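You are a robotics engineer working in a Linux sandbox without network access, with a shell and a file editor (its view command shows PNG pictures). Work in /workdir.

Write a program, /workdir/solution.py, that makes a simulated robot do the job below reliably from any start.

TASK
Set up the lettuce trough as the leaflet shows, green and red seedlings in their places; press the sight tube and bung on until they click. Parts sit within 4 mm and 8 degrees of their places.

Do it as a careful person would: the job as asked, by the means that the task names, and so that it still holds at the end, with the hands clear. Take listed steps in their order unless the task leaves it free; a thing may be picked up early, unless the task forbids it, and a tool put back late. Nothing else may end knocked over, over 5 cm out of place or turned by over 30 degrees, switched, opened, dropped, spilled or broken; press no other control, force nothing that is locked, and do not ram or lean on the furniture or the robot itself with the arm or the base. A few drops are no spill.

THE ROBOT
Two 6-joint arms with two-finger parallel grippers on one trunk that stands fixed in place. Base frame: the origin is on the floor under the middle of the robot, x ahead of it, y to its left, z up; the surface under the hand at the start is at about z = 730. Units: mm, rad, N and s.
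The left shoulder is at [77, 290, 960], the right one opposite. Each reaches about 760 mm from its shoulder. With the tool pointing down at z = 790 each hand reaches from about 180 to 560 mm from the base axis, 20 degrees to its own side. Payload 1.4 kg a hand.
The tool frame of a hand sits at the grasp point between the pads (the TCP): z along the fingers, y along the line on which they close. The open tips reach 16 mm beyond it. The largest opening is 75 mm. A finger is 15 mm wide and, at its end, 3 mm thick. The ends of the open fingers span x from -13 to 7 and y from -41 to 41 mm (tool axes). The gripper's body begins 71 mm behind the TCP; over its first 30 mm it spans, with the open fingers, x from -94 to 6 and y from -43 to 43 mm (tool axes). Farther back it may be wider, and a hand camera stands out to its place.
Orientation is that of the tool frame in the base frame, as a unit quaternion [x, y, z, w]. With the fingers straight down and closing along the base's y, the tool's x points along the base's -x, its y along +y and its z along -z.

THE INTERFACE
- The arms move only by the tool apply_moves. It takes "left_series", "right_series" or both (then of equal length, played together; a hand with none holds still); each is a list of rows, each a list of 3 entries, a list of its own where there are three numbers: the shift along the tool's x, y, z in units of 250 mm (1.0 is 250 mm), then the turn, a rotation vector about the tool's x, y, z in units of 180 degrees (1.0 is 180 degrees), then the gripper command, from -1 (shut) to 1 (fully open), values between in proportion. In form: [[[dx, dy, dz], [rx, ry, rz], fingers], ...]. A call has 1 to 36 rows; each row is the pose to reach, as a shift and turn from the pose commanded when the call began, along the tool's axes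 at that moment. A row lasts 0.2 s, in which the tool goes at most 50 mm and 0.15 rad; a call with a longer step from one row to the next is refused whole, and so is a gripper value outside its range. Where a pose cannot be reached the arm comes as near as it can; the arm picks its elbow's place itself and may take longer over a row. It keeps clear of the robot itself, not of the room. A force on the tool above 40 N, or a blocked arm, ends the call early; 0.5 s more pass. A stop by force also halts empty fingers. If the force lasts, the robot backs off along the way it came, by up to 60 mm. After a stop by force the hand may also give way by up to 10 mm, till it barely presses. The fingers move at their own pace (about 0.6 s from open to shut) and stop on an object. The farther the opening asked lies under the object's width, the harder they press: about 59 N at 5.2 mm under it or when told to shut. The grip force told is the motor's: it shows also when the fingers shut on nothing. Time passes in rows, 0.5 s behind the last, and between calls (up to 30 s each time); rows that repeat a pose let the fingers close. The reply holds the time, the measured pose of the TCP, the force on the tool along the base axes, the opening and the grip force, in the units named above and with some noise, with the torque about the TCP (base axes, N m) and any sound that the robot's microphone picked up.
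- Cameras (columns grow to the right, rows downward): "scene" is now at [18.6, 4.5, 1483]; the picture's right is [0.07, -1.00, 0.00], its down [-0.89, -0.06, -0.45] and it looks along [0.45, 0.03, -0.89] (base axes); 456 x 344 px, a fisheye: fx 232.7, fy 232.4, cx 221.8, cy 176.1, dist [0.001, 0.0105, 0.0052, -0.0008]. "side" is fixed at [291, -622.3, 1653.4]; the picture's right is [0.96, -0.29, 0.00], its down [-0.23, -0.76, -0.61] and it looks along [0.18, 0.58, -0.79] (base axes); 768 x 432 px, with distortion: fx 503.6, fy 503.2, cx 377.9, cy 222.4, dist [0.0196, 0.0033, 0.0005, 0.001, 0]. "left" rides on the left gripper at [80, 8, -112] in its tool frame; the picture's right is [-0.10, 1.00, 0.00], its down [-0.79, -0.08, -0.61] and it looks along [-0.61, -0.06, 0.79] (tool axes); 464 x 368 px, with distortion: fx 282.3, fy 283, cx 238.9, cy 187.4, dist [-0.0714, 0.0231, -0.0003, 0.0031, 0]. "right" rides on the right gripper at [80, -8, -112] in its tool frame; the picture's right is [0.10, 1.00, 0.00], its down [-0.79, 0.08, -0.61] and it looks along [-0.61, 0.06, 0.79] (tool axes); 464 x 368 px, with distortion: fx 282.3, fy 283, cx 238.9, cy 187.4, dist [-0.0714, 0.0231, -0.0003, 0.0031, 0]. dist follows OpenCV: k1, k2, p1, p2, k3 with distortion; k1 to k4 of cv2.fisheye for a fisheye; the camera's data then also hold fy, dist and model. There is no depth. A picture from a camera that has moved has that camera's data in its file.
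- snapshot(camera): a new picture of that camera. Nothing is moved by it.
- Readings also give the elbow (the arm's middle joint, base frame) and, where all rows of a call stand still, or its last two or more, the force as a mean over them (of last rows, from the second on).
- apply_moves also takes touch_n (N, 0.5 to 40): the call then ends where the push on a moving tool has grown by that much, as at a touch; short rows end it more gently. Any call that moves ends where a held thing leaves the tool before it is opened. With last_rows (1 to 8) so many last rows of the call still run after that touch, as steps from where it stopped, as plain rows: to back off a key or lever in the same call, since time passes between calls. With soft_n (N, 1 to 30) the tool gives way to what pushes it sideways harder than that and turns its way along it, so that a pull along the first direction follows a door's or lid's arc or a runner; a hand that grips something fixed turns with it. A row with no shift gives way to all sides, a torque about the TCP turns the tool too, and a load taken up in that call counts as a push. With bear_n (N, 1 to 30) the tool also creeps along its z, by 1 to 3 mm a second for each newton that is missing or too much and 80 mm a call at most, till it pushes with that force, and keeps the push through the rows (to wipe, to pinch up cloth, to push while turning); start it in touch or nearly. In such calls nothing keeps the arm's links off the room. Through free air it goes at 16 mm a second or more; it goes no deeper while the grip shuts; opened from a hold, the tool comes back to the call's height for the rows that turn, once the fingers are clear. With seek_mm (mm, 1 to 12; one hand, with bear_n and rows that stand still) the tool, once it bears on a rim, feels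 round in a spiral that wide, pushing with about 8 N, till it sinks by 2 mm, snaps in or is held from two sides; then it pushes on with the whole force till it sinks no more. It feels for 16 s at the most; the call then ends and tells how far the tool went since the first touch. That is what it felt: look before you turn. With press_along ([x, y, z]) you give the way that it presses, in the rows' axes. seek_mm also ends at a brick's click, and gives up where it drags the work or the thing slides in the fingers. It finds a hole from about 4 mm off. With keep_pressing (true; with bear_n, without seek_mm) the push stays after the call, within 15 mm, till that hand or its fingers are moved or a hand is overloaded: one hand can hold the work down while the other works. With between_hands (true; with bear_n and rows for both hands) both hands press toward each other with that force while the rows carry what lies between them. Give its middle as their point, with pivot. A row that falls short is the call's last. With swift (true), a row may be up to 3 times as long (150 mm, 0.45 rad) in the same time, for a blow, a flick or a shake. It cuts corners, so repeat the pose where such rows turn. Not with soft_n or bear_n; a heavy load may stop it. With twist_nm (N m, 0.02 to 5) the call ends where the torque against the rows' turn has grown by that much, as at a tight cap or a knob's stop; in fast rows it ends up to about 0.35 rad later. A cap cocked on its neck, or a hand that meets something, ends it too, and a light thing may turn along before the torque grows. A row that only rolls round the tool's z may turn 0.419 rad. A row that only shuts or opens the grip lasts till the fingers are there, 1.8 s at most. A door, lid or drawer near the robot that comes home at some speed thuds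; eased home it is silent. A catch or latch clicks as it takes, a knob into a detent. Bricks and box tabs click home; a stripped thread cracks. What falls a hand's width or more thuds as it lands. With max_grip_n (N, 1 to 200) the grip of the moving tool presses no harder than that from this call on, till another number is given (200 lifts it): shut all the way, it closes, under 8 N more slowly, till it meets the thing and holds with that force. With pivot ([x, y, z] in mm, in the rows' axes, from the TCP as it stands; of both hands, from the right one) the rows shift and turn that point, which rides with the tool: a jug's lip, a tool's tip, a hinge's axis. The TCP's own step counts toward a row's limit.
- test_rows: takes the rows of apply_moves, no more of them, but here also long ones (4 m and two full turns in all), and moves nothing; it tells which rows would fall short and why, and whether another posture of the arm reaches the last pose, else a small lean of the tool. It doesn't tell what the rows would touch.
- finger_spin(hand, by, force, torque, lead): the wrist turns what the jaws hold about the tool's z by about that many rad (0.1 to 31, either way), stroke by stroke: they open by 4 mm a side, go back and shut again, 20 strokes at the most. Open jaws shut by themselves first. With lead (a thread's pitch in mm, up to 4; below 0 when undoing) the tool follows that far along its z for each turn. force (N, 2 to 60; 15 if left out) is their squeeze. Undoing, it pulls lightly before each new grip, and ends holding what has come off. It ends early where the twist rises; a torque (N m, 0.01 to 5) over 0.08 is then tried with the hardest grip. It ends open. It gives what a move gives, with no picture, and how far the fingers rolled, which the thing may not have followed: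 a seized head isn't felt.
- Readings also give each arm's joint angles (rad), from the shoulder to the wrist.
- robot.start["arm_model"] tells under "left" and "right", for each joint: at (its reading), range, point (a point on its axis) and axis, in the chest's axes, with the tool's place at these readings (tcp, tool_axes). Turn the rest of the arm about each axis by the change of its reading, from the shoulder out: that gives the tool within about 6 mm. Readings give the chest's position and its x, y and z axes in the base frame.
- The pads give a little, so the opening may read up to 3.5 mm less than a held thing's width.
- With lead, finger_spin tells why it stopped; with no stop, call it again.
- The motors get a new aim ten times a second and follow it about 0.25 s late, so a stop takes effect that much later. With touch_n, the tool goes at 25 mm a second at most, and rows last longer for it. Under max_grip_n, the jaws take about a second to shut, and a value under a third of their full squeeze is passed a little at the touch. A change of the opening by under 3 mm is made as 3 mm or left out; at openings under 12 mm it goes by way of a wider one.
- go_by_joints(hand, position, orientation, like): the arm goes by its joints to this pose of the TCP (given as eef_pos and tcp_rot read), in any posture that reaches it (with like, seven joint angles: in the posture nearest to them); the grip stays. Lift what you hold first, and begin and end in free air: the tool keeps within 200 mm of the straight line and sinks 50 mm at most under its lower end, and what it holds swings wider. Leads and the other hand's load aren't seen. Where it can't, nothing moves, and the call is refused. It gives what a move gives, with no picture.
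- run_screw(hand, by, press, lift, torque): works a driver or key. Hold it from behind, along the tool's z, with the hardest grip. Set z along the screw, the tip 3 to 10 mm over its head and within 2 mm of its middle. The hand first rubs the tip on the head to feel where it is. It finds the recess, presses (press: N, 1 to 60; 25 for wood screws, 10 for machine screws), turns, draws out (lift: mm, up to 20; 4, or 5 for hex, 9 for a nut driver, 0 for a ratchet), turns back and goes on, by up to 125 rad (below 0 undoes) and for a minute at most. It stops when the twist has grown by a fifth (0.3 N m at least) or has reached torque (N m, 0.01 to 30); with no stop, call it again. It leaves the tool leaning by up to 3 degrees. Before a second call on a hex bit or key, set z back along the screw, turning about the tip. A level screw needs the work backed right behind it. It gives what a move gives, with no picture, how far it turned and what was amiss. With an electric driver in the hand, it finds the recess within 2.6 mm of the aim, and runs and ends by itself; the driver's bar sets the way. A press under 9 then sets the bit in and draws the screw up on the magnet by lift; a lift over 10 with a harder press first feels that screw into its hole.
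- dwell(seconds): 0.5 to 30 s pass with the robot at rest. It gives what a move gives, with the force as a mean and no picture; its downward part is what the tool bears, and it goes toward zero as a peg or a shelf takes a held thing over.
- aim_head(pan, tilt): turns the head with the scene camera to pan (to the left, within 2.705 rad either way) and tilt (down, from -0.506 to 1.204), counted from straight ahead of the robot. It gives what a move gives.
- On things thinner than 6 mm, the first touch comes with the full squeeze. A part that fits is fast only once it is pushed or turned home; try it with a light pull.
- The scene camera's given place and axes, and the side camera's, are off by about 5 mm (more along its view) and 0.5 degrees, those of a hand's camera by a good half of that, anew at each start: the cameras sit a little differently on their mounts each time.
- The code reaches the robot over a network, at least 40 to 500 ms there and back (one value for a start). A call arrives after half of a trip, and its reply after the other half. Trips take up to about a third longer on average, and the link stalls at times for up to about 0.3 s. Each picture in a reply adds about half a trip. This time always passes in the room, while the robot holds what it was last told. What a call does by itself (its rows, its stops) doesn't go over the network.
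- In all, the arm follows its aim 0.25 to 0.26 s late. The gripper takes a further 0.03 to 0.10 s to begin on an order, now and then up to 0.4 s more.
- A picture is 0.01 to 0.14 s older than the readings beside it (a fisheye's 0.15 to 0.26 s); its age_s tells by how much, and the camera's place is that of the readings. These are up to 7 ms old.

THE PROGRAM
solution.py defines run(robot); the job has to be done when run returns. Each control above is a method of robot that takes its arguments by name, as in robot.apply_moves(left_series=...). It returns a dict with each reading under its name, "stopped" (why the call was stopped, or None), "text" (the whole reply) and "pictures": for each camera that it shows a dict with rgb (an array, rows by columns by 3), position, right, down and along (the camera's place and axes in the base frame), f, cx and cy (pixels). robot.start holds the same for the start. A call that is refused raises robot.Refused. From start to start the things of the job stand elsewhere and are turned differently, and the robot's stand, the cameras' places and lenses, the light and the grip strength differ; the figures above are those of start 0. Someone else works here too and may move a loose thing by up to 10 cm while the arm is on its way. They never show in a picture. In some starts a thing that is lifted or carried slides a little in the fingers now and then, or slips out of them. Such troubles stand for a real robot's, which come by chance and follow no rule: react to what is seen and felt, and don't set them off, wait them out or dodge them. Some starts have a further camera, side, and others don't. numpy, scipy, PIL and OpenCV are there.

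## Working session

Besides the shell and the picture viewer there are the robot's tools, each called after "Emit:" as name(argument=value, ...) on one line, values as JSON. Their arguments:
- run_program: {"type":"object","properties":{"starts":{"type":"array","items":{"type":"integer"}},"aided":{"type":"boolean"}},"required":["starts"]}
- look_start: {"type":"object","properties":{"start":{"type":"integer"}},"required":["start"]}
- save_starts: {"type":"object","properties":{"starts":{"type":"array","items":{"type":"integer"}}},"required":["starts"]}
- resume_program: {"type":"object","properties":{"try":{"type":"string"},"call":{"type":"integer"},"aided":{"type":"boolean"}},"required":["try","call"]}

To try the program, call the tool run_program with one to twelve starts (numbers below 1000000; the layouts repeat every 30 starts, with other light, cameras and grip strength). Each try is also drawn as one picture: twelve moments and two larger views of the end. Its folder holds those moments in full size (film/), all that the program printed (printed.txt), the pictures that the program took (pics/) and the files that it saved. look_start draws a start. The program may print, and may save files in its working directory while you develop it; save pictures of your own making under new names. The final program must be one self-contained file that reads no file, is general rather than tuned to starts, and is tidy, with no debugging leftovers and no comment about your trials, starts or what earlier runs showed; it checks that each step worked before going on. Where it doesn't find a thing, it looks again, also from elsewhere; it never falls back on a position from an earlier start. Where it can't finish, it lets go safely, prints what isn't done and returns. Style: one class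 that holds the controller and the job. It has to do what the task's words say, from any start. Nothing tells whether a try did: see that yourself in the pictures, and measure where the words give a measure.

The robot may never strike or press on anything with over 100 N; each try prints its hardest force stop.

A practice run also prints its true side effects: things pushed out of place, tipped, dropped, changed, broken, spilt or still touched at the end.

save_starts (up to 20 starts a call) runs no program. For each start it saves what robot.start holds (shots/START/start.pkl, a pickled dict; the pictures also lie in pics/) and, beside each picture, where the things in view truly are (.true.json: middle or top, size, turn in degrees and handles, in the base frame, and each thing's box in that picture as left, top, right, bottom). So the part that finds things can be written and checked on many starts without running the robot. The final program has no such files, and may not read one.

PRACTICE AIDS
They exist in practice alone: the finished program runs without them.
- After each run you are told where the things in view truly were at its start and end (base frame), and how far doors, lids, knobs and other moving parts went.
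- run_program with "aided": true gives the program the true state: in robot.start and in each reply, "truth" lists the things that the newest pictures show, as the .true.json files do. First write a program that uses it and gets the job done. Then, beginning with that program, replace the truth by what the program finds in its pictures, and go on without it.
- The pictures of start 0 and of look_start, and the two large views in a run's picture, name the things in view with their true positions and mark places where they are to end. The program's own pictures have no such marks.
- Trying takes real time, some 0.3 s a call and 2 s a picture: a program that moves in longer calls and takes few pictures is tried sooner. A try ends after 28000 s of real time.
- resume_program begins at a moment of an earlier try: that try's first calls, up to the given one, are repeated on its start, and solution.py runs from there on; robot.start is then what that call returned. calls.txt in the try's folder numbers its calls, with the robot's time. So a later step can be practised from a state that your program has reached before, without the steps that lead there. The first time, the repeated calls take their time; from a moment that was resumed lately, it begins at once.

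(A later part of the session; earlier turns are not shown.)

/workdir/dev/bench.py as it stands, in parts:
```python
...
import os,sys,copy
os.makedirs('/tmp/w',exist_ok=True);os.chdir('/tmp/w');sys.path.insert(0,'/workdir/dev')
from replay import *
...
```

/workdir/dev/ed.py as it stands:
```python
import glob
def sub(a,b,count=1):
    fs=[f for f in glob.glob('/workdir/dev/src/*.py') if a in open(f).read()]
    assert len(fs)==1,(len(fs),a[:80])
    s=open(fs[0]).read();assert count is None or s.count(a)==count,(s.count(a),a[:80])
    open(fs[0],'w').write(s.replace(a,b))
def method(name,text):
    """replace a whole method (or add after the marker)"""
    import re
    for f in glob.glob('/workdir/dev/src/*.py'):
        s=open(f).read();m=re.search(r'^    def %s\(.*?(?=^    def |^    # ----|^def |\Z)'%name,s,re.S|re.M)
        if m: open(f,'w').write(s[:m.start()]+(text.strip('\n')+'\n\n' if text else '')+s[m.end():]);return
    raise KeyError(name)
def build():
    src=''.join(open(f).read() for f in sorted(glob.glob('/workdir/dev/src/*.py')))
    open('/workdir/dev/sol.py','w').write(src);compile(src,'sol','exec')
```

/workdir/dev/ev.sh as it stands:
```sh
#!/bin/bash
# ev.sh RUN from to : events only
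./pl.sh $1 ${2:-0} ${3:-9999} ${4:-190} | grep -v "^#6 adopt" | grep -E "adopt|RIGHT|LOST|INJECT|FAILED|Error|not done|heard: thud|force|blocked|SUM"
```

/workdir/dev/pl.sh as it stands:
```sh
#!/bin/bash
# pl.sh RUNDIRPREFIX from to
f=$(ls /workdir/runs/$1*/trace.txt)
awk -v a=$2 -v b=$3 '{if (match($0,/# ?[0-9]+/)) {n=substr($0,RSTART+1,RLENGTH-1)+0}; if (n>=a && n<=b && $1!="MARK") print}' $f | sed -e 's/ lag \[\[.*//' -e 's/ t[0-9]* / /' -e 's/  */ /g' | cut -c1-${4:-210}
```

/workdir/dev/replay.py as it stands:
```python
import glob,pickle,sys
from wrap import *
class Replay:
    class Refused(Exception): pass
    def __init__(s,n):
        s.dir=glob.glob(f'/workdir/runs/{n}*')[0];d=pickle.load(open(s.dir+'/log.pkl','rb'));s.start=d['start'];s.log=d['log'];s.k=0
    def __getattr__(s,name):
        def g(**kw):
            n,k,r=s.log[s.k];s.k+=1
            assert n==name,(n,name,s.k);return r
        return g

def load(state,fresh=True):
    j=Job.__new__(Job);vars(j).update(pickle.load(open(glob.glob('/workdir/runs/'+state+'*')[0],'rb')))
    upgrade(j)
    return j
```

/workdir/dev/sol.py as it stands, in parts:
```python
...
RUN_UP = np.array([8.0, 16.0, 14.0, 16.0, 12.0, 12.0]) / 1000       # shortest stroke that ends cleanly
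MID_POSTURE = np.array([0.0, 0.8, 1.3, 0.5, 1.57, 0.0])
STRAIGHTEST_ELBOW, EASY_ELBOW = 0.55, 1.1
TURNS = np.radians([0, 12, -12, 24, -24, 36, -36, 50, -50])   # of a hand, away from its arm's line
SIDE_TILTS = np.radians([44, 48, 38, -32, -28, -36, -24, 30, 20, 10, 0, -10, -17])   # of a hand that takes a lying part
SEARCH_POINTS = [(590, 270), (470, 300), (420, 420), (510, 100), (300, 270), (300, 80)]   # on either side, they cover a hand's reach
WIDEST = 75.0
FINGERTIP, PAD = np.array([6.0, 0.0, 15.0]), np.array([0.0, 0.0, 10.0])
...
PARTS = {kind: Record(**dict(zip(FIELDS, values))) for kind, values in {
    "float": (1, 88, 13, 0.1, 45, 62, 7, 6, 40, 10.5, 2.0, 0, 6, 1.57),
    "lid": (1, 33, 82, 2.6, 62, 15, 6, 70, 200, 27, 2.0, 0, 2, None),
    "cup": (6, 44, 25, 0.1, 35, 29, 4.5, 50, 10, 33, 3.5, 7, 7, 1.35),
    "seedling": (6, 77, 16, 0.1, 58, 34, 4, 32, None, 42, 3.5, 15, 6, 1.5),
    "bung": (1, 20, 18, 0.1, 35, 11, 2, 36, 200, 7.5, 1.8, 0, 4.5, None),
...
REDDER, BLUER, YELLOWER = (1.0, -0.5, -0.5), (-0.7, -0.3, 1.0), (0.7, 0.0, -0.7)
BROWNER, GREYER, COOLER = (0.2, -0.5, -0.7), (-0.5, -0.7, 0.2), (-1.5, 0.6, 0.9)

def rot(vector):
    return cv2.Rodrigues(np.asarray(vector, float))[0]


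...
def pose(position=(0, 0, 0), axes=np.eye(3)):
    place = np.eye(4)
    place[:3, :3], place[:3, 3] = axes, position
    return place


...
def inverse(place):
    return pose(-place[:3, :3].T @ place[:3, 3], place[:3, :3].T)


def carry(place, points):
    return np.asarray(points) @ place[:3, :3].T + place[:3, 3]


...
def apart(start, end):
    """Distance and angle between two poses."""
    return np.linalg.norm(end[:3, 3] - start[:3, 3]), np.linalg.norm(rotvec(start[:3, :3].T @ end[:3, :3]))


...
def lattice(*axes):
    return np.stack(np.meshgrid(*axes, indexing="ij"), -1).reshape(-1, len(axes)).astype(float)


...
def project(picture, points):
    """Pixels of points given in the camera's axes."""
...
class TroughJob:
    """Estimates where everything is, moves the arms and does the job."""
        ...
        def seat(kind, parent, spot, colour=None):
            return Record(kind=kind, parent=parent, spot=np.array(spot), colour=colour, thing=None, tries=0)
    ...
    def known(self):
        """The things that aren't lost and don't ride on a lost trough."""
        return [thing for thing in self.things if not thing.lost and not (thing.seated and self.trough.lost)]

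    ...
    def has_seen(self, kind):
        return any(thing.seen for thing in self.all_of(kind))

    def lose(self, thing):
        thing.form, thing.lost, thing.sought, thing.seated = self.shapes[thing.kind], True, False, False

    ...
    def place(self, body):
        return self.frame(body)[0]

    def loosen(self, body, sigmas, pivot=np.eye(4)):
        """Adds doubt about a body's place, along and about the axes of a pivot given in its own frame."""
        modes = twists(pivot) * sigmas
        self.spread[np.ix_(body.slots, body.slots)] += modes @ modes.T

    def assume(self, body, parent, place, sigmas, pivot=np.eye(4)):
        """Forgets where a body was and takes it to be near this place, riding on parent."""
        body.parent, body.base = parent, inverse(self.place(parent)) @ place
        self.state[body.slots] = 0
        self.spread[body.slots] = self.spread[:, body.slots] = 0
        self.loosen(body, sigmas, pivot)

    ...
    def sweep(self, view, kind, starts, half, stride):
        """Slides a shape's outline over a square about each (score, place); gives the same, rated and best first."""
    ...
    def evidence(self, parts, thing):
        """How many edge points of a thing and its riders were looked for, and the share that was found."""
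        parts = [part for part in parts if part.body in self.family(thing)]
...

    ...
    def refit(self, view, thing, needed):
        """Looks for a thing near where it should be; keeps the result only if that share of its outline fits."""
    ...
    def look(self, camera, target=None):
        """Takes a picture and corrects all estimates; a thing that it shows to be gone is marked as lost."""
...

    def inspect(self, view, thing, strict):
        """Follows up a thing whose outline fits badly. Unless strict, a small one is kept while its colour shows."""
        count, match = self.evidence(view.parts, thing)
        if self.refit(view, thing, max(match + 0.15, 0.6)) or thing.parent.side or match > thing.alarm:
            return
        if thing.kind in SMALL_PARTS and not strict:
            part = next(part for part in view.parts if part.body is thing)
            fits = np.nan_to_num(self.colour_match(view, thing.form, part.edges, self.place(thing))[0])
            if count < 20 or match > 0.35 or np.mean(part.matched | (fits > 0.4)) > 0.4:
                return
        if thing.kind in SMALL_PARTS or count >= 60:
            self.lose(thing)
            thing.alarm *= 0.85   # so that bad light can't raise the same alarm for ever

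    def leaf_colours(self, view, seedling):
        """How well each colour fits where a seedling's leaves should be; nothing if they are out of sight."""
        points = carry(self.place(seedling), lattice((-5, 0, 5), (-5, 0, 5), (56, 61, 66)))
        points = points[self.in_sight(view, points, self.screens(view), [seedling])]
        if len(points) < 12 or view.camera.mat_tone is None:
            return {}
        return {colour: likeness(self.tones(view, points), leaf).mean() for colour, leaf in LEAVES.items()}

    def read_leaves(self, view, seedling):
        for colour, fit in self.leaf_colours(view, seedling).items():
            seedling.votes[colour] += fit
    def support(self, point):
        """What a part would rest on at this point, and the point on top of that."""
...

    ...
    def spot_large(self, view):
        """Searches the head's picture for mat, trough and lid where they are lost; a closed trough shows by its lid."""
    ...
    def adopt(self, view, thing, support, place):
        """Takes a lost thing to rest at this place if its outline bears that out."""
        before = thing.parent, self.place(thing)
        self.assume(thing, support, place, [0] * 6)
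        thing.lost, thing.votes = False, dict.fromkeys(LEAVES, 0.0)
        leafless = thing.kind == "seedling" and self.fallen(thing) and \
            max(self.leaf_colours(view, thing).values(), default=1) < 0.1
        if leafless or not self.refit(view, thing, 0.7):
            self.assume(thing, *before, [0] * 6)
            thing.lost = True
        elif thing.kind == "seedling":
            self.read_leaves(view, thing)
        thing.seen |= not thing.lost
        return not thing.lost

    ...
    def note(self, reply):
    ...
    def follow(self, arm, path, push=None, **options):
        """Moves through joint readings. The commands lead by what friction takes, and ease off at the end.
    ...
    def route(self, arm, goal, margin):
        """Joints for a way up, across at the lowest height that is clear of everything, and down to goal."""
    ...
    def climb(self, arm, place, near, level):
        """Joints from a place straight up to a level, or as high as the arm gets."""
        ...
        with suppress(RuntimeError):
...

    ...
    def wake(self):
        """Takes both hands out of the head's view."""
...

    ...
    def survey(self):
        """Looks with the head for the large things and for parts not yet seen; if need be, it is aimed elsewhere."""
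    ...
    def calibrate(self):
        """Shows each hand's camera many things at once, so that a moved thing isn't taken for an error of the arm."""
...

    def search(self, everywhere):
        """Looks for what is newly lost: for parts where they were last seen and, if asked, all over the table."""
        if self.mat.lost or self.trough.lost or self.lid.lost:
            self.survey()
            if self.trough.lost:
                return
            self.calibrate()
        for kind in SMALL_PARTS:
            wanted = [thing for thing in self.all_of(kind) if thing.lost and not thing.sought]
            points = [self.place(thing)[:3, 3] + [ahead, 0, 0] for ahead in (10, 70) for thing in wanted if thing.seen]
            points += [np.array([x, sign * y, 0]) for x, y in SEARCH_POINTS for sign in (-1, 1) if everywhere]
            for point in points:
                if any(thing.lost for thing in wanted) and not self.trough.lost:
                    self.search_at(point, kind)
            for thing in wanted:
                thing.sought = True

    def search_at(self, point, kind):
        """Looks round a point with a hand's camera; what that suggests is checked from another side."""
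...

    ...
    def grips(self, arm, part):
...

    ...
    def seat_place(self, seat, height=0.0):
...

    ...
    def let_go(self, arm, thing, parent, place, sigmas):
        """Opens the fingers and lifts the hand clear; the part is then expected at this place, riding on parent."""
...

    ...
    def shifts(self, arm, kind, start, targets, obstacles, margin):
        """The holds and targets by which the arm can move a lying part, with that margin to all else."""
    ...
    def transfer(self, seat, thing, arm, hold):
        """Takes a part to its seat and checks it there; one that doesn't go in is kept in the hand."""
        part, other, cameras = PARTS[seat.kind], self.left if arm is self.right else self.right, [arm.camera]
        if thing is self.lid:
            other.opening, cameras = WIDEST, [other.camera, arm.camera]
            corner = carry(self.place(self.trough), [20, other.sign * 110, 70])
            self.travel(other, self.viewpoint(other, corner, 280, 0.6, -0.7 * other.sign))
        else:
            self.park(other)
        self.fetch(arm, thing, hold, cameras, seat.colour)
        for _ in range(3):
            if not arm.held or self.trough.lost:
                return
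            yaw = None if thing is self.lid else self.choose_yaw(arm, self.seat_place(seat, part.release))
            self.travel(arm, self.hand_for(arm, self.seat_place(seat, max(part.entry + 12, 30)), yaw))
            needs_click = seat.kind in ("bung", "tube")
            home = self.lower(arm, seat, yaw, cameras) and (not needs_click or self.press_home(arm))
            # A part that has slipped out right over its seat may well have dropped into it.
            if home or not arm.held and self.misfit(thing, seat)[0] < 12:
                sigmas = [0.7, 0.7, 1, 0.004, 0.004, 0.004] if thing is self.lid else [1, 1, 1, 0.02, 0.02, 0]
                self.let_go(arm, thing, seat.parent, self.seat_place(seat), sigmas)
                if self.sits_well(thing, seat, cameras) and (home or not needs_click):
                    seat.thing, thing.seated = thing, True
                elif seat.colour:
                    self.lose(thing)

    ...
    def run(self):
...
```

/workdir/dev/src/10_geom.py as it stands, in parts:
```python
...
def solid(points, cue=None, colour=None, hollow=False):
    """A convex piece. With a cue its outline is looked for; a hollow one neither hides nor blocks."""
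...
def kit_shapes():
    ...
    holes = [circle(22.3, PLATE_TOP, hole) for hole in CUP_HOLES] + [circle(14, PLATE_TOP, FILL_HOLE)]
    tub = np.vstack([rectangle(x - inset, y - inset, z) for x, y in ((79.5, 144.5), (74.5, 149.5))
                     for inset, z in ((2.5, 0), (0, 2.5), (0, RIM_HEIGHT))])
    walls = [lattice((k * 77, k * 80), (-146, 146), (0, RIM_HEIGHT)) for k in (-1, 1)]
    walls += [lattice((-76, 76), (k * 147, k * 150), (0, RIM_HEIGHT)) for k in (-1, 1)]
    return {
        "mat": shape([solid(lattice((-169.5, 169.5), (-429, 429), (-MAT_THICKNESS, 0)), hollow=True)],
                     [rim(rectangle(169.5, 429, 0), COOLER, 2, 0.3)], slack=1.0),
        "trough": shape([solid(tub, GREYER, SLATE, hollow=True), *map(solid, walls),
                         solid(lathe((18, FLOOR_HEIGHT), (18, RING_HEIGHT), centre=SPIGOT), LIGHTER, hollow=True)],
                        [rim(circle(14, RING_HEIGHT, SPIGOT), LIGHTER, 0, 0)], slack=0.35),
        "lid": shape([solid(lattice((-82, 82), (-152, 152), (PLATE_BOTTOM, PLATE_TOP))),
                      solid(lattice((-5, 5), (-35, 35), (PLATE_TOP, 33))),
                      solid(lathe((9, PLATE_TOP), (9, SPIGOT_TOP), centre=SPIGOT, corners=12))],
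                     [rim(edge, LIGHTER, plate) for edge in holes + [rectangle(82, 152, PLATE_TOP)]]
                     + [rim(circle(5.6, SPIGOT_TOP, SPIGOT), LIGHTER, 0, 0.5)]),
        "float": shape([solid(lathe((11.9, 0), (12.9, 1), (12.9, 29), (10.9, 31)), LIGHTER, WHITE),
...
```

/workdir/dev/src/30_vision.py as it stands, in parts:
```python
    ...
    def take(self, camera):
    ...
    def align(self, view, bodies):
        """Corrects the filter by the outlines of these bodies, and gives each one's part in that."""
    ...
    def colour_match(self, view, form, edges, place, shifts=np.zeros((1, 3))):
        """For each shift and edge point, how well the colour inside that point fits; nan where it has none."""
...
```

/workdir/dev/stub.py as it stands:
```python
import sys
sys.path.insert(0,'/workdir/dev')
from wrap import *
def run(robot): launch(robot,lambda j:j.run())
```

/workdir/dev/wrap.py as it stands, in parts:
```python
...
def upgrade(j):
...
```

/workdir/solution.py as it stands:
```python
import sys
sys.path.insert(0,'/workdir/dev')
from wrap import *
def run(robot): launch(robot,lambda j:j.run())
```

```bash
cd /workdir/dev; cat > /tmp/e.py <<'E'
import sys;sys.path.insert(0,'/workdir/dev');from ed import *
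sub('''BROWNER, GREYER, COOLER = (0.2, -0.5, -0.7), (-0.5, -0.7, 0.2), (-1.5, 0.6, 0.9)''','''BROWNER, PURPLER, COOLER = (0.2, -0.5, -0.7), (0.4, -2.0, 1.6), (-1.5, 0.6, 0.9)''')
sub('''solid(tub, GREYER, SLATE''','''solid(tub, PURPLER, SLATE''')
method('inspect','''
    def inspect(self, view, thing, strict):
        """Follows up a thing whose outline fits badly. Unless strict, a small one is kept while its colour shows."""
        count, match = self.evidence(view.parts, thing)
        if self.refit(view, thing, max(match + 0.15, 0.6)) or thing.parent.side or match > thing.alarm:
            return
        if thing.kind not in SMALL_PARTS:
            if count < 60 or self.head_shows(thing):
                return
        elif not strict:
            part = next(part for part in view.parts if part.body is thing)
            fits = np.nan_to_num(self.colour_match(view, thing.form, part.edges, self.place(thing))[0])
            if count < 20 or match > 0.35 or np.mean(part.matched | (fits > 0.4)) > 0.4:
                return
        self.lose(thing)
        thing.alarm *= 0.85   # so that bad light can't raise the same alarm for ever

    def head_shows(self, thing):
        """Whether the head's camera, too, sees a thing where it is thought to be."""
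        view, saved = self.take(self.head), (self.state.copy(), self.spread.copy())
        count, match = self.evidence(self.align(view, self.known()), thing)
        self.state, self.spread = saved
        return count >= 40 and match > 0.7
''')
sub('''                if any(thing.lost for thing in wanted) and not self.trough.lost:
                    self.search_at(point, kind)
''','''                if any(thing.lost for thing in wanted):
                    self.search_at(point, kind)
                if self.trough.lost:
                    return
''')
sub('''            self.survey()
            if self.trough.lost:
                return
            self.calibrate()
        for kind in SMALL_PARTS:
''','''            self.survey()
            if not self.trough.lost:
                self.calibrate()
        for kind in SMALL_PARTS:
''')
sub('''                if any(thing.lost for thing in wanted):
                    self.search_at(point, kind)
                if self.trough.lost:
                    return
''','''                if self.trough.lost:
                    return
                if any(thing.lost for thing in wanted):
                    self.search_at(point, kind)
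''')
sub('''            points += [np.array([x, sign * y, 0]) for x, y in SEARCH_POINTS for sign in (-1, 1) if everywhere]
''','''            if everywhere or not self.has_seen(kind):
                points += [np.array([x, sign * y, 0]) for x, y in SEARCH_POINTS for sign in (-1, 1)]
''')
sub('''            for thing in wanted:
                thing.sought = True
''','''            for thing in wanted:
                thing.sought = not self.trough.lost
''')
sub('''                sigmas = [0.7, 0.7, 1, 0.004, 0.004, 0.004] if thing is self.lid else [1, 1, 1, 0.02, 0.02, 0]
                self.let_go(arm, thing, seat.parent, self.seat_place(seat), sigmas)
''','''                sigmas = [1, 1, 1, 0.02, 0.02, 0]
                if thing is self.lid:
                    sigmas = [0.7, 0.7, 0.4, 0.003, 0.003, 0.004]
                    self.loosen(self.trough, [1.5, 1.5, 0, 0, 0, 0.008])
                self.let_go(arm, thing, seat.parent, self.seat_place(seat), sigmas)
''')
build()
E
python3 /tmp/e.py; awk 'length>120{print FILENAME":"FNR": "$0}' src/*.py
```

```text
src/00_head.py:24: SEARCH_POINTS = [(590, 270), (470, 300), (420, 420), (510, 100), (300, 270), (300, 80)]   # on either side, they cover a hand's reach
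src/20_filter.py:134:         self.spread[slots, slots] += (1 - kept ** 2) * np.square([0.002, 0.003, 0.003, 0.004, 0.004, 0.004]) + 0.0007 ** 2
src/30_vision.py:15:         return Record(camera=camera, picture=picture, image=image, logs=np.log(cv2.GaussianBlur(image, (0, 0), 0.6) + 8))
src/30_vision.py:93:             shifts = np.stack([project(view.picture, local + 0.01 * axis) - pixels for axis in camera[:3, :3]], -1) * 100
src/35_look.py:19:             self.loosen(thing, [5, 5, 1 if flat else 2, 0, 0.02 if flat else 0.15, 0.12], pose(axes=rot([0, -pitch, 0])))
src/40_move.py:82:             anchor, lead, idle = anchor + step, np.where(step != 0, np.sign(step), lead), np.where(step != 0, 0, idle + 1)
src/40_move.py:92:             arm.lag[slots] += clean * np.clip(path[-1] - arm.joints, -0.015, 0.015) / np.minimum(arm.strokes[slots] + 3, 12)
src/40_move.py:141:             balls = np.vstack([balls, np.c_[carry(inverse(start) @ self.place(arm.held), points), np.zeros(len(points))]])
src/40_move.py:143:             rise, fall = (self.climb(arm, place, near, level) for place, near in ((start, arm.joints), (goal, MID_POSTURE)))
src/40_move.py:147:             across = [rise[-1] + (fall[-1] - rise[-1]) * (1 - np.cos(phase)) / 2 for phase in np.linspace(0, np.pi, count)]
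src/40_move.py:163:             if self.follow(arm, self.route(arm, goal, margin)) or arm.held and not self.grips(arm, PARTS[arm.held.kind]):
src/50_job.py:249:             self.let_go(arm, thing, self.support(place[:3, 3])[0] if thing is not self.lid else self.table, place, [0] * 6)
src/50_job.py:273:         spots = carry(self.place(self.mat), lattice((-230, -115, -75, -35, 5), arm.sign * np.array([220, 270, 320]), [0]))
src/50_job.py:284:                 handy = [place for place in lying if any(self.shifts(arm, thing.kind, place, upright, obstacles, margin))]
```

```bash
cd /workdir/dev; cat > /tmp/e.py <<'E'
import sys;sys.path.insert(0,'/workdir/dev');from ed import *
sub('''SIDE_TILTS = np.radians([44, 48, 38, -32, -28, -36, -24, 30, 20, 10, 0, -10, -17])   # of a hand that takes a lying part
SEARCH_POINTS = [(590, 270), (470, 300), (420, 420), (510, 100), (300, 270), (300, 80)]   # on either side, they cover a hand's reach
''','''SIDE_TILTS = np.radians([44, 48, 38, -32, -28, -36, -24, 30, 20, 10, 0, -10, -17])   # of a hand on a lying part
# Looking down on these points, to the left and to the right, covers all that the hands reach.
SEARCH_POINTS = [(590, 270), (470, 300), (420, 420), (510, 100), (300, 270), (300, 80)]
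''')
sub('''        self.spread[slots, slots] += (1 - kept ** 2) * np.square([0.002, 0.003, 0.003, 0.004, 0.004, 0.004]) + 0.0007 ** 2
''','''        self.spread[slots, slots] += (1 - kept ** 2) * DRIFT ** 2 + 0.0007 ** 2
''')
sub('''MID_POSTURE = ''','''DRIFT = np.array([2.0, 3.0, 3.0, 4.0, 4.0, 4.0]) / 1000             # a reading's error that changes with posture
MID_POSTURE = ''')
sub('''        return Record(camera=camera, picture=picture, image=image, logs=np.log(cv2.GaussianBlur(image, (0, 0), 0.6) + 8))
''','''        logs = np.log(cv2.GaussianBlur(image, (0, 0), 0.6) + 8)
        return Record(camera=camera, picture=picture, image=image, logs=logs)
''')
sub('''            shifts = np.stack([project(view.picture, local + 0.01 * axis) - pixels for axis in camera[:3, :3]], -1) * 100
''','''            shifts = np.stack([100 * (project(view.picture, local + 0.01 * axis) - pixels)
                               for axis in camera[:3, :3]], -1)
''')
sub('''            self.loosen(thing, [5, 5, 1 if flat else 2, 0, 0.02 if flat else 0.15, 0.12], pose(axes=rot([0, -pitch, 0])))
''','''            sigmas = [5, 5, 1, 0, 0.02, 0.12] if flat else [5, 5, 2, 0, 0.15, 0.12]
            self.loosen(thing, sigmas, pose(axes=rot([0, -pitch, 0])))
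''')
sub('''            anchor, lead, idle = anchor + step, np.where(step != 0, np.sign(step), lead), np.where(step != 0, 0, idle + 1)
''','''            lead, idle = np.where(step != 0, np.sign(step), lead), np.where(step != 0, 0, idle + 1)
            anchor = anchor + step
''')
sub('''            arm.lag[slots] += clean * np.clip(path[-1] - arm.joints, -0.015, 0.015) / np.minimum(arm.strokes[slots] + 3, 12)
''','''            miss = np.clip(path[-1] - arm.joints, -0.015, 0.015)
            arm.lag[slots] += clean * miss / np.minimum(arm.strokes[slots] + 3, 12)
''')
sub('''            balls = np.vstack([balls, np.c_[carry(inverse(start) @ self.place(arm.held), points), np.zeros(len(points))]])
''','''            points = carry(inverse(start) @ self.place(arm.held), points)
            balls = np.vstack([balls, np.c_[points, np.zeros(len(points))]])
''')
sub('''            rise, fall = (self.climb(arm, place, near, level) for place, near in ((start, arm.joints), (goal, MID_POSTURE)))
''','''            rise, fall = self.climb(arm, start, arm.joints, level), self.climb(arm, goal, MID_POSTURE, level)
''')
sub('''            across = [rise[-1] + (fall[-1] - rise[-1]) * (1 - np.cos(phase)) / 2 for phase in np.linspace(0, np.pi, count)]
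''','''            shares = (1 - np.cos(np.linspace(0, np.pi, count))) / 2
            across = [rise[-1] + share * (fall[-1] - rise[-1]) for share in shares]
''')
sub('''            if self.follow(arm, self.route(arm, goal, margin)) or arm.held and not self.grips(arm, PARTS[arm.held.kind]):
                return
''','''            arrived = self.follow(arm, self.route(arm, goal, margin))
            if arrived or arm.held and not self.grips(arm, PARTS[arm.held.kind]):
                return
''')
sub('''            self.let_go(arm, thing, self.support(place[:3, 3])[0] if thing is not self.lid else self.table, place, [0] * 6)
''','''            support = self.table if thing is self.lid else self.support(place[:3, 3])[0]
            self.let_go(arm, thing, support, place, [0] * 6)
''')
sub('''        spots = carry(self.place(self.mat), lattice((-230, -115, -75, -35, 5), arm.sign * np.array([220, 270, 320]), [0]))
        spots = np.array([self.support(spot)[1] for spot in spots])
''','''        spots = lattice((-230, -115, -75, -35, 5), arm.sign * np.array([220, 270, 320]), [0])
        spots = np.array([self.support(spot)[1] for spot in carry(self.place(self.mat), spots)])
''')
sub('''                handy = [place for place in lying if any(self.shifts(arm, thing.kind, place, upright, obstacles, margin))]
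''','''                handy = [place for place in lying
                         if any(self.shifts(arm, thing.kind, place, upright, obstacles, margin))]
''')
build()
E
python3 /tmp/e.py; awk 'length>120{print FILENAME":"FNR": "$0}' src/*.py
cat >> ed.py <<'E'
def final():
    build();open('/workdir/solution.py','w').write(open('/workdir/dev/sol.py').read().rstrip('\n')+'\n\n\ndef run(robot):\n    TroughJob(robot).run()\n')
E
export OMP_NUM_THREADS=1 OPENBLAS_NUM_THREADS=1; rm /tmp/w/b*.pkl; python3 bench.py prep | tr '\n' ' '; python3 bench.py run pass; cp stub.py ../solution.py
```

```text
45 44 43 42 skip /workdir/runs/052_start41 40 39 38 37 36 35 34 trough mean 0.81 p10 0.67 min 0.59 | null 0.13 | others mean 0.987 | err mean [-0.7 -0. ] sd [0.4 0.4] 25s
Traceback (most recent call last):
  File "/workdir/dev/bench.py", line 54, in <module>
    if sys.argv[1]=='prep': prep()
                            ~~~~^^
  File "/workdir/dev/bench.py", line 20, in prep
    j=TroughJob(r);j.wake();j.survey();j.robot=None
                            ~~~~~~~~^^
  File "/workdir/dev/sol.py", line 1144, in survey
    self.note(self.robot.aim_head(pan=pan, tilt=tilt))
              ~~~~~~~~~~~~~~~~~~~^^^^^^^^^^^^^^^^^^^^
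  File "/workdir/dev/replay.py", line 10, in g
    assert n==name,(n,name,s.k);return r
           ^^^^^^^
AssertionError: ('apply_moves', 'aim_head', 7)
```

```bash
cd /workdir/dev; export OMP_NUM_THREADS=1 OPENBLAS_NUM_THREADS=1; cat > t_head2.py <<'E'
import os,sys
os.makedirs('/tmp/w',exist_ok=True);os.chdir('/tmp/w');sys.path.insert(0,'/workdir/dev')
from replay import *
import sol
if not os.path.exists('/tmp/w/heads.pkl'):
    seen=set();H=[]
    for d in sorted(glob.glob('/workdir/runs/0[345]*'),reverse=True):
        st=d.split('start')[1]
        if st in seen or not os.path.exists(d+'/log.pkl'): continue
        r=Replay(os.path.basename(d))
        if r.log[0][0]!='go_by_joints' or r.log[4][0]!='aim_head': continue
        seen.add(st);j=TroughJob(r);j.wake();j.note(r.aim_head());v=j.look(j.head)
        j.trough.lost=j.lid.lost=False;j.trough.base=j.lid.base=pose([5000,0,0]);j.spot_large(v);j.trough.lost=j.lid.lost=True
        j.robot=None;H.append((st,j,v))
    pickle.dump(H,open('/tmp/w/heads.pkl','wb'))
for cue in sys.argv[1:]:
    sol.PURPLER=eval(cue);out=[]
    for st,j,v in pickle.load(open('/tmp/w/heads.pkl','rb')):
        upgrade(j);starts=[(1,j.place(j.table)@pose(p,rot([0,0,a]))) for p in lattice((330,450,570,690),(-120,0,120),[0]) for a in np.radians(np.arange(-30,31,6))]
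        R=j.sweep(v,'trough',starts,60,5);sc,P=R[0];other=max(s for s,Q in R if apart(P,Q)[0]>30)
        j.assume(j.trough,j.table,P,[0]*6);j.trough.lost=False;j.refit(v,j.trough,0);m=j.evidence(v.parts,j.trough)[1]
        rel=carry(inverse(j.place(j.mat)),j.place(j.trough)[:3,3]);out.append((sc,other,m,*rel[:2],int(st)))
    o=np.array(out);print(cue,len(o),'score min %.2f mean %.2f | runner-up max %.2f margin min %.2f | match'%(o[:,0].min(),o[:,0].mean(),o[:,1].max(),(o[:,0]-o[:,1]).min()),np.sort((o[:,2]*100).round())[:6],'mean %.2f'%o[:,2].mean(),'pos sd',o[:,3:5].std(0),'worst',o[o[:,2].argmin(),5],flush=True)
E
python3 t_head2.py "(-0.5,-0.7,0.2)"; python3 t_head2.py "(0.4,-2,1.6)" "(0.2,-2,1.5)" > /tmp/o1.txt & python3 t_head2.py "(0,-2,1.4)" "(0.3,-2.6,2.1)" > /tmp/o2.txt; wait; cat /tmp/o1.txt /tmp/o2.txt
```

```text
(-0.5,-0.7,0.2) 45 score min 0.68 mean 0.78 | runner-up max 0.54 margin min 0.20 | match [65. 66. 67. 71. 73. 80.] mean 0.88 pos sd [1.2 0.9] worst 10.0
(0.4,-2,1.6) 45 score min 0.37 mean 0.47 | runner-up max 0.34 margin min 0.10 | match [50. 61. 62. 70. 71. 71.] mean 0.84 pos sd [1.6 1.1] worst 41.0
(0.2,-2,1.5) 45 score min 0.65 mean 0.75 | runner-up max 0.47 margin min 0.26 | match [66. 66. 67. 70. 74. 80.] mean 0.87 pos sd [0.9 0.9] worst 31.0
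(0,-2,1.4) 45 score min 0.71 mean 0.79 | runner-up max 0.50 margin min 0.26 | match [60. 65. 66. 72. 73. 80.] mean 0.87 pos sd [1.1 0.9] worst 41.0
(0.3,-2.6,2.1) 45 score min 0.66 mean 0.76 | runner-up max 0.50 margin min 0.24 | match [59. 63. 66. 71. 73. 75.] mean 0.85 pos sd [1.  0.9] worst 41.0
```

```bash
cd /workdir/dev; export OMP_NUM_THREADS=1 OPENBLAS_NUM_THREADS=1; cat > /tmp/e.py <<'E'
import sys;sys.path.insert(0,'/workdir/dev');from ed import *
sub('(0.4, -2.0, 1.6)','(0.25, -2.0, 1.55)')
sub('''        if leafless or not self.refit(view, thing, 0.7):''','''        if leafless or not self.refit(view, thing, 0.6 if thing is self.trough else 0.7):''')
sub('''        return count >= 40 and match > 0.7''','''        return count >= 40 and match > 0.6''')
build()
s=open('/workdir/dev/bench.py').read()
s=s.replace("j=TroughJob(r);j.wake();j.survey();j.robot=None","j=TroughJob(r);j.wake()\n        try: j.survey()\n        except AssertionError: print('REAIM',st);continue\n        j.robot=None")
open('/workdir/dev/bench.py','w').write(s)
E
python3 /tmp/e.py; rm /tmp/w/b*.pkl; python3 t_head2.py "(0.25,-2,1.55)" & python3 bench.py prep | tr '\n' ' '; wait; python3 bench.py run pass
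```

```text
(0.25,-2,1.55) 45 score min 0.62 mean 0.70 | runner-up max 0.45 margin min 0.23 | match [62. 66. 66. 73. 74. 78.] mean 0.86 pos sd [1.  0.9] worst 41.0
45 44 43 42 skip /workdir/runs/052_start41 40 39 38 37 36 35 34 33 skip /workdir/runs/051_start31 28 24 32 30 29 27 26 25 20 12 trough mean 0.79 p10 0.63 min 0.47 | null 0.13 | others mean 0.986 | err mean [-0.7 -0.3] sd [0.7 0.5] 59s
```

```bash
cd /workdir; cp -r dev/src dev/bak/src_053; cat solution.py
```

```text
import sys
sys.path.insert(0,'/workdir/dev')
from wrap import *
def run(robot): launch(robot,lambda j:j.run())
```

Emit:
run_program(starts=[34,36,38,45], aided=true)

```text
start 34: the program ran to its end; ended at 671 s after 308 calls; force stops 0; side effects: none; picture: runs/053_start34/film.png
truly, at the start (base frame, mm): lettuce trough middle [474.0, 34.0, 773.0], turned -91.0 degrees; level float middle [629.0, -203.0, 783.0], turned -91.0 degrees; trough lid middle [648.0, 32.0, 755.0], turned -91.0 degrees; net cup middle [454.0, 269.0, 761.0], turned -91.0 degrees; green lettuce seedling middle [448.0, -276.0, 777.0], turned -91.0 degrees; net cup middle [455.0, 344.0, 761.0], turned -91.0 degrees; red lettuce seedling middle [449.0, -201.0, 777.0], turned -41.0 degrees; net cup middle [456.0, 419.0, 761.0], turned -91.0 degrees; green lettuce seedling middle [528.0, -277.0, 777.0], turned 9.0 degrees; net cup middle [534.0, 268.0, 761.0], turned -91.0 degrees; red lettuce seedling middle [447.0, -351.0, 777.0], turned 59.0 degrees; net cup middle [535.0, 343.0, 761.0], turned -91.0 degrees; green lettuce seedling middle [527.0, -352.0, 777.0], turned 109.0 degrees; net cup middle [536.0, 418.0, 761.0], turned -91.0 degrees; red lettuce seedling middle [529.0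, -202.0, 777.0], turned 159.0 degrees; sight tube middle [628.0, -278.0, 762.0], turned -91.0 degrees
truly, at the end (base frame, mm): lettuce trough middle [474.0, 34.0, 773.0], turned -91.0 degrees; level float middle [502.0, -85.0, 787.0], turned -75.0 degrees; trough lid middle [473.0, 35.0, 816.0], turned -91.0 degrees; net cup middle [517.0, -12.0, 798.0], turned -143.0 degrees; green lettuce seedling middle [519.0, 62.0, 818.0], turned -59.0 degrees; net cup middle [519.0, 64.0, 798.0], turned -147.0 degrees; red lettuce seedling middle [517.0, 142.0, 818.0], turned -11.0 degrees; net cup middle [429.0, -13.0, 798.0], turned -146.0 degrees; green lettuce seedling middle [432.0, 144.0, 818.0], turned 55.0 degrees; net cup middle [518.0, 144.0, 798.0], turned -141.0 degrees; red lettuce seedling middle [518.0, -13.0, 818.0], turned 97.0 degrees; net cup middle [430.0, 67.0, 798.0], turned -140.0 degrees; green lettuce seedling middle [430.0, -12.0, 818.0], turned 151.0 degrees; net cup middle [430.0, 143.0, 798.0], turned -127.0 degrees; red lettuce seedling middle [430.0, 66.0, 818.0], turned -169.0 degrees; sight tube middle [502.0, -83.0, 834.0], turned -68.0 degrees
SUM lid 1.4/0 float1 1.8/0 cup6 2.0/0 red3 2.0/0 green3 2.7/0 tube1 1.2/0
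 real 844 sim 670 calls 308

start 36: the program ran to its end; ended at 874 s after 381 calls; force stops 0; side effects: none; picture: runs/053_start36/film.png
truly, at the start (base frame, mm): lettuce trough middle [480.0, 35.0, 773.0], turned -90.0 degrees; level float middle [637.0, -200.0, 783.0], turned -90.0 degrees; trough lid middle [654.0, 35.0, 755.0], turned -90.0 degrees; net cup middle [458.0, 270.0, 761.0], turned -90.0 degrees; green lettuce seedling middle [457.0, -275.0, 777.0], turned -90.0 degrees; net cup middle [458.0, 345.0, 761.0], turned -90.0 degrees; red lettuce seedling middle [457.0, -200.0, 777.0], turned -40.0 degrees; net cup middle [458.0, 420.0, 761.0], turned -90.0 degrees; green lettuce seedling middle [537.0, -275.0, 777.0], turned 10.0 degrees; net cup middle [538.0, 270.0, 761.0], turned -90.0 degrees; red lettuce seedling middle [457.0, -350.0, 777.0], turned 60.0 degrees; net cup middle [538.0, 345.0, 761.0], turned -90.0 degrees; green lettuce seedling middle [537.0, -350.0, 777.0], turned 110.0 degrees; net cup middle [538.0, 420.0, 761.0], turned -90.0 degrees; red lettuce seedling middle [537.0, -200.0, 777.0], turned 160.0 degrees; sight tube middle [637.0, -275.0, 762.0], turned -90.0 degrees
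truly, at the end (base frame, mm): lettuce trough middle [478.0, 35.0, 773.0], turned -91.0 degrees; level float middle [506.0, -84.0, 787.0], turned -75.0 degrees; trough lid middle [477.0, 36.0, 816.0], turned -91.0 degrees; net cup middle [520.0, -12.0, 798.0], turned -141.0 degrees; green lettuce seedling middle [521.0, 66.0, 818.0], turned -72.0 degrees; net cup middle [521.0, 66.0, 798.0], turned -134.0 degrees; red lettuce seedling middle [521.0, 143.0, 818.0], turned -10.0 degrees; net cup middle [432.0, -11.0, 798.0], turned -145.0 degrees; green lettuce seedling middle [435.0, 144.0, 818.0], turned 56.0 degrees; net cup middle [521.0, 144.0, 798.0], turned -117.0 degrees; red lettuce seedling middle [434.0, 66.0, 818.0], turned 111.0 degrees; net cup middle [434.0, 67.0, 798.0], turned -139.0 degrees; green lettuce seedling middle [432.0, -11.0, 818.0], turned 153.0 degrees; net cup middle [433.0, 145.0, 798.0], turned -126.0 degrees; red lettuce seedling middle [521.0, -11.0, 818.0], turned 179.0 degrees; sight tube middle [506.0, -83.0, 834.0], turned -67.0 degrees
SUM lid 1.4/0 float1 1.8/0 cup6 2.0/0 red3 2.0/0 green3 0.9/0 tube1 1.2/0
 real 1035 sim 873 calls 381

start 38: the program ran to its end; ended at 598 s after 300 calls; force stops 0; side effects: none; picture: runs/053_start38/film.png
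truly, at the start (base frame, mm): lettuce trough middle [488.0, 30.0, 773.0], turned -90.0 degrees; level float middle [645.0, -205.0, 783.0], turned -90.0 degrees; trough lid middle [662.0, 30.0, 755.0], turned -90.0 degrees; net cup middle [465.0, 265.0, 761.0], turned -90.0 degrees; green lettuce seedling middle [465.0, -280.0, 777.0], turned -90.0 degrees; net cup middle [465.0, 340.0, 761.0], turned -90.0 degrees; red lettuce seedling middle [465.0, -205.0, 777.0], turned -40.0 degrees; net cup middle [465.0, 415.0, 761.0], turned -90.0 degrees; green lettuce seedling middle [545.0, -280.0, 777.0], turned 10.0 degrees; net cup middle [545.0, 265.0, 761.0], turned -90.0 degrees; red lettuce seedling middle [465.0, -355.0, 777.0], turned 60.0 degrees; net cup middle [545.0, 340.0, 761.0], turned -90.0 degrees; green lettuce seedling middle [545.0, -355.0, 777.0], turned 110.0 degrees; net cup middle [545.0, 415.0, 761.0], turned -90.0 degrees; red lettuce seedling middle [545.0, -205.0, 777.0], turned 160.0 degrees; sight tube middle [645.0, -280.0, 762.0], turned -90.0 degrees
truly, at the end (base frame, mm): lettuce trough middle [488.0, 30.0, 773.0], turned -90.0 degrees; level float middle [519.0, -88.0, 787.0], turned -75.0 degrees; trough lid middle [488.0, 29.0, 816.0], turned -90.0 degrees; net cup middle [532.0, -20.0, 798.0], turned -143.0 degrees; green lettuce seedling middle [532.0, 59.0, 818.0], turned -57.0 degrees; net cup middle [532.0, 59.0, 798.0], turned -147.0 degrees; red lettuce seedling middle [533.0, 137.0, 818.0], turned -7.0 degrees; net cup middle [444.0, -18.0, 798.0], turned -145.0 degrees; green lettuce seedling middle [445.0, 139.0, 818.0], turned 56.0 degrees; net cup middle [533.0, 138.0, 798.0], turned -141.0 degrees; red lettuce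 seedling middle [445.0, 60.0, 818.0], turned 110.0 degrees; net cup middle [444.0, 61.0, 798.0], turned -139.0 degrees; green lettuce seedling middle [446.0, -18.0, 818.0], turned 152.0 degrees; net cup middle [445.0, 138.0, 798.0], turned -126.0 degrees; red lettuce seedling middle [532.0, -19.0, 818.0], turned 179.0 degrees; sight tube middle [517.0, -89.0, 834.0], turned -67.0 degrees
SUM lid 1.0/0 float1 1.4/0 cup6 2.0/0 red3 1.4/0 green3 2.2/0 tube1 1.0/0
 real 758 sim 598 calls 300

start 45: the program ran to its end; ended at 762 s after 332 calls; force stops 0; side effects: none; picture: runs/053_start45/film.png
truly, at the start (base frame, mm): lettuce trough middle [482.0, 33.0, 773.0], turned -91.0 degrees; level float middle [637.0, -204.0, 783.0], turned -91.0 degrees; trough lid middle [656.0, 31.0, 755.0], turned -91.0 degrees; net cup middle [462.0, 268.0, 761.0], turned -91.0 degrees; green lettuce seedling middle [456.0, -277.0, 777.0], turned -91.0 degrees; net cup middle [463.0, 343.0, 761.0], turned -91.0 degrees; red lettuce seedling middle [457.0, -202.0, 777.0], turned -41.0 degrees; net cup middle [464.0, 418.0, 761.0], turned -91.0 degrees; green lettuce seedling middle [536.0, -278.0, 777.0], turned 9.0 degrees; net cup middle [542.0, 267.0, 761.0], turned -91.0 degrees; red lettuce seedling middle [455.0, -352.0, 777.0], turned 59.0 degrees; net cup middle [543.0, 342.0, 761.0], turned -91.0 degrees; green lettuce seedling middle [535.0, -353.0, 777.0], turned 109.0 degrees; net cup middle [544.0, 417.0, 761.0], turned -91.0 degrees; red lettuce seedling middle [537.0, -203.0, 777.0], turned 159.0 degrees; sight tube middle [636.0, -279.0, 762.0], turned -91.0 degrees
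truly, at the end (base frame, mm): lettuce trough middle [480.0, 33.0, 773.0], turned -90.0 degrees; level float middle [510.0, -85.0, 787.0], turned -74.0 degrees; trough lid middle [480.0, 33.0, 816.0], turned -90.0 degrees; net cup middle [524.0, -16.0, 798.0], turned -142.0 degrees; green lettuce seedling middle [523.0, 62.0, 818.0], turned -56.0 degrees; net cup middle [523.0, 62.0, 798.0], turned -160.0 degrees; red lettuce seedling middle [522.0, 140.0, 818.0], turned -10.0 degrees; net cup middle [436.0, -15.0, 798.0], turned -147.0 degrees; green lettuce seedling middle [436.0, 142.0, 818.0], turned 56.0 degrees; net cup middle [523.0, 141.0, 798.0], turned -118.0 degrees; red lettuce seedling middle [437.0, 64.0, 818.0], turned 111.0 degrees; net cup middle [435.0, 64.0, 798.0], turned -140.0 degrees; green lettuce seedling middle [436.0, -16.0, 818.0], turned 147.0 degrees; net cup middle [435.0, 142.0, 798.0], turned -134.0 degrees; red lettuce seedling middle [525.0, -15.0, 818.0], turned 179.0 degrees; sight tube middle [510.0, -85.0, 834.0], turned -68.0 degrees
SUM lid 0.0/0 float1 0.0/0 cup6 1.4/0 red3 2.2/0 green3 1.4/0 tube1 0.0/0
 real 972 sim 762 calls 332
```

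```bash
cd /workdir/dev; sed -i 's/| grep -E "adopt|RIGHT/| grep -v "s.mute" | grep -E "adopt|RIGHT/' ev.sh; for s in 34 36 38 45; do echo "== $s"; ./ev.sh 053_start$s 20 9999 150 | grep -v "SUM\|adopt tube\|adopt float" | head -16; done; python3 -c "
from ed import *;final()"; cp ../solution.py bak/solution_v2.py; tail -5 ../solution.py
```

```text
== 34
== 36
#307 look left jump [1.6 0.4 1. ] 0.2 bung33:0.00 LOST bung 
#307 ==== END 14 FAILED
#311 adopt bung [697.7 387.5 737.8] lean 0 head -0 True ev 16 1.00 votes 0.00 0.00 
 # 338 TEXT ['stopped in row 1 (left hand): the arm was blocked; the commanded pose is now the measured one']
 # 353 TEXT ['heard: snap', 'stopped in row 1 (left hand): the arm was blocked; the commanded pose is now the measured one']
== 38
 # 270 TEXT ['heard: snap', 'stopped in row 4 (left hand): the arm was blocked; the commanded pose is now the measured one']
== 45
#169 ==== END 7 FAILED
#173 adopt cup [549.5 415.4 739.5] lean 0 head -0 True ev 41 1.00 votes 0.00 0.00 TRUE tilt 0 err [ 3.5 -1.6 0.5]
 # 327 TEXT ['heard: snap', 'stopped in row 4 (right hand): the arm was blocked; the commanded pose is now the measured one']
        print("not done: " + ", ".join(missing) if missing else "the trough is set up")


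def run(robot):
    TroughJob(robot).run()
```

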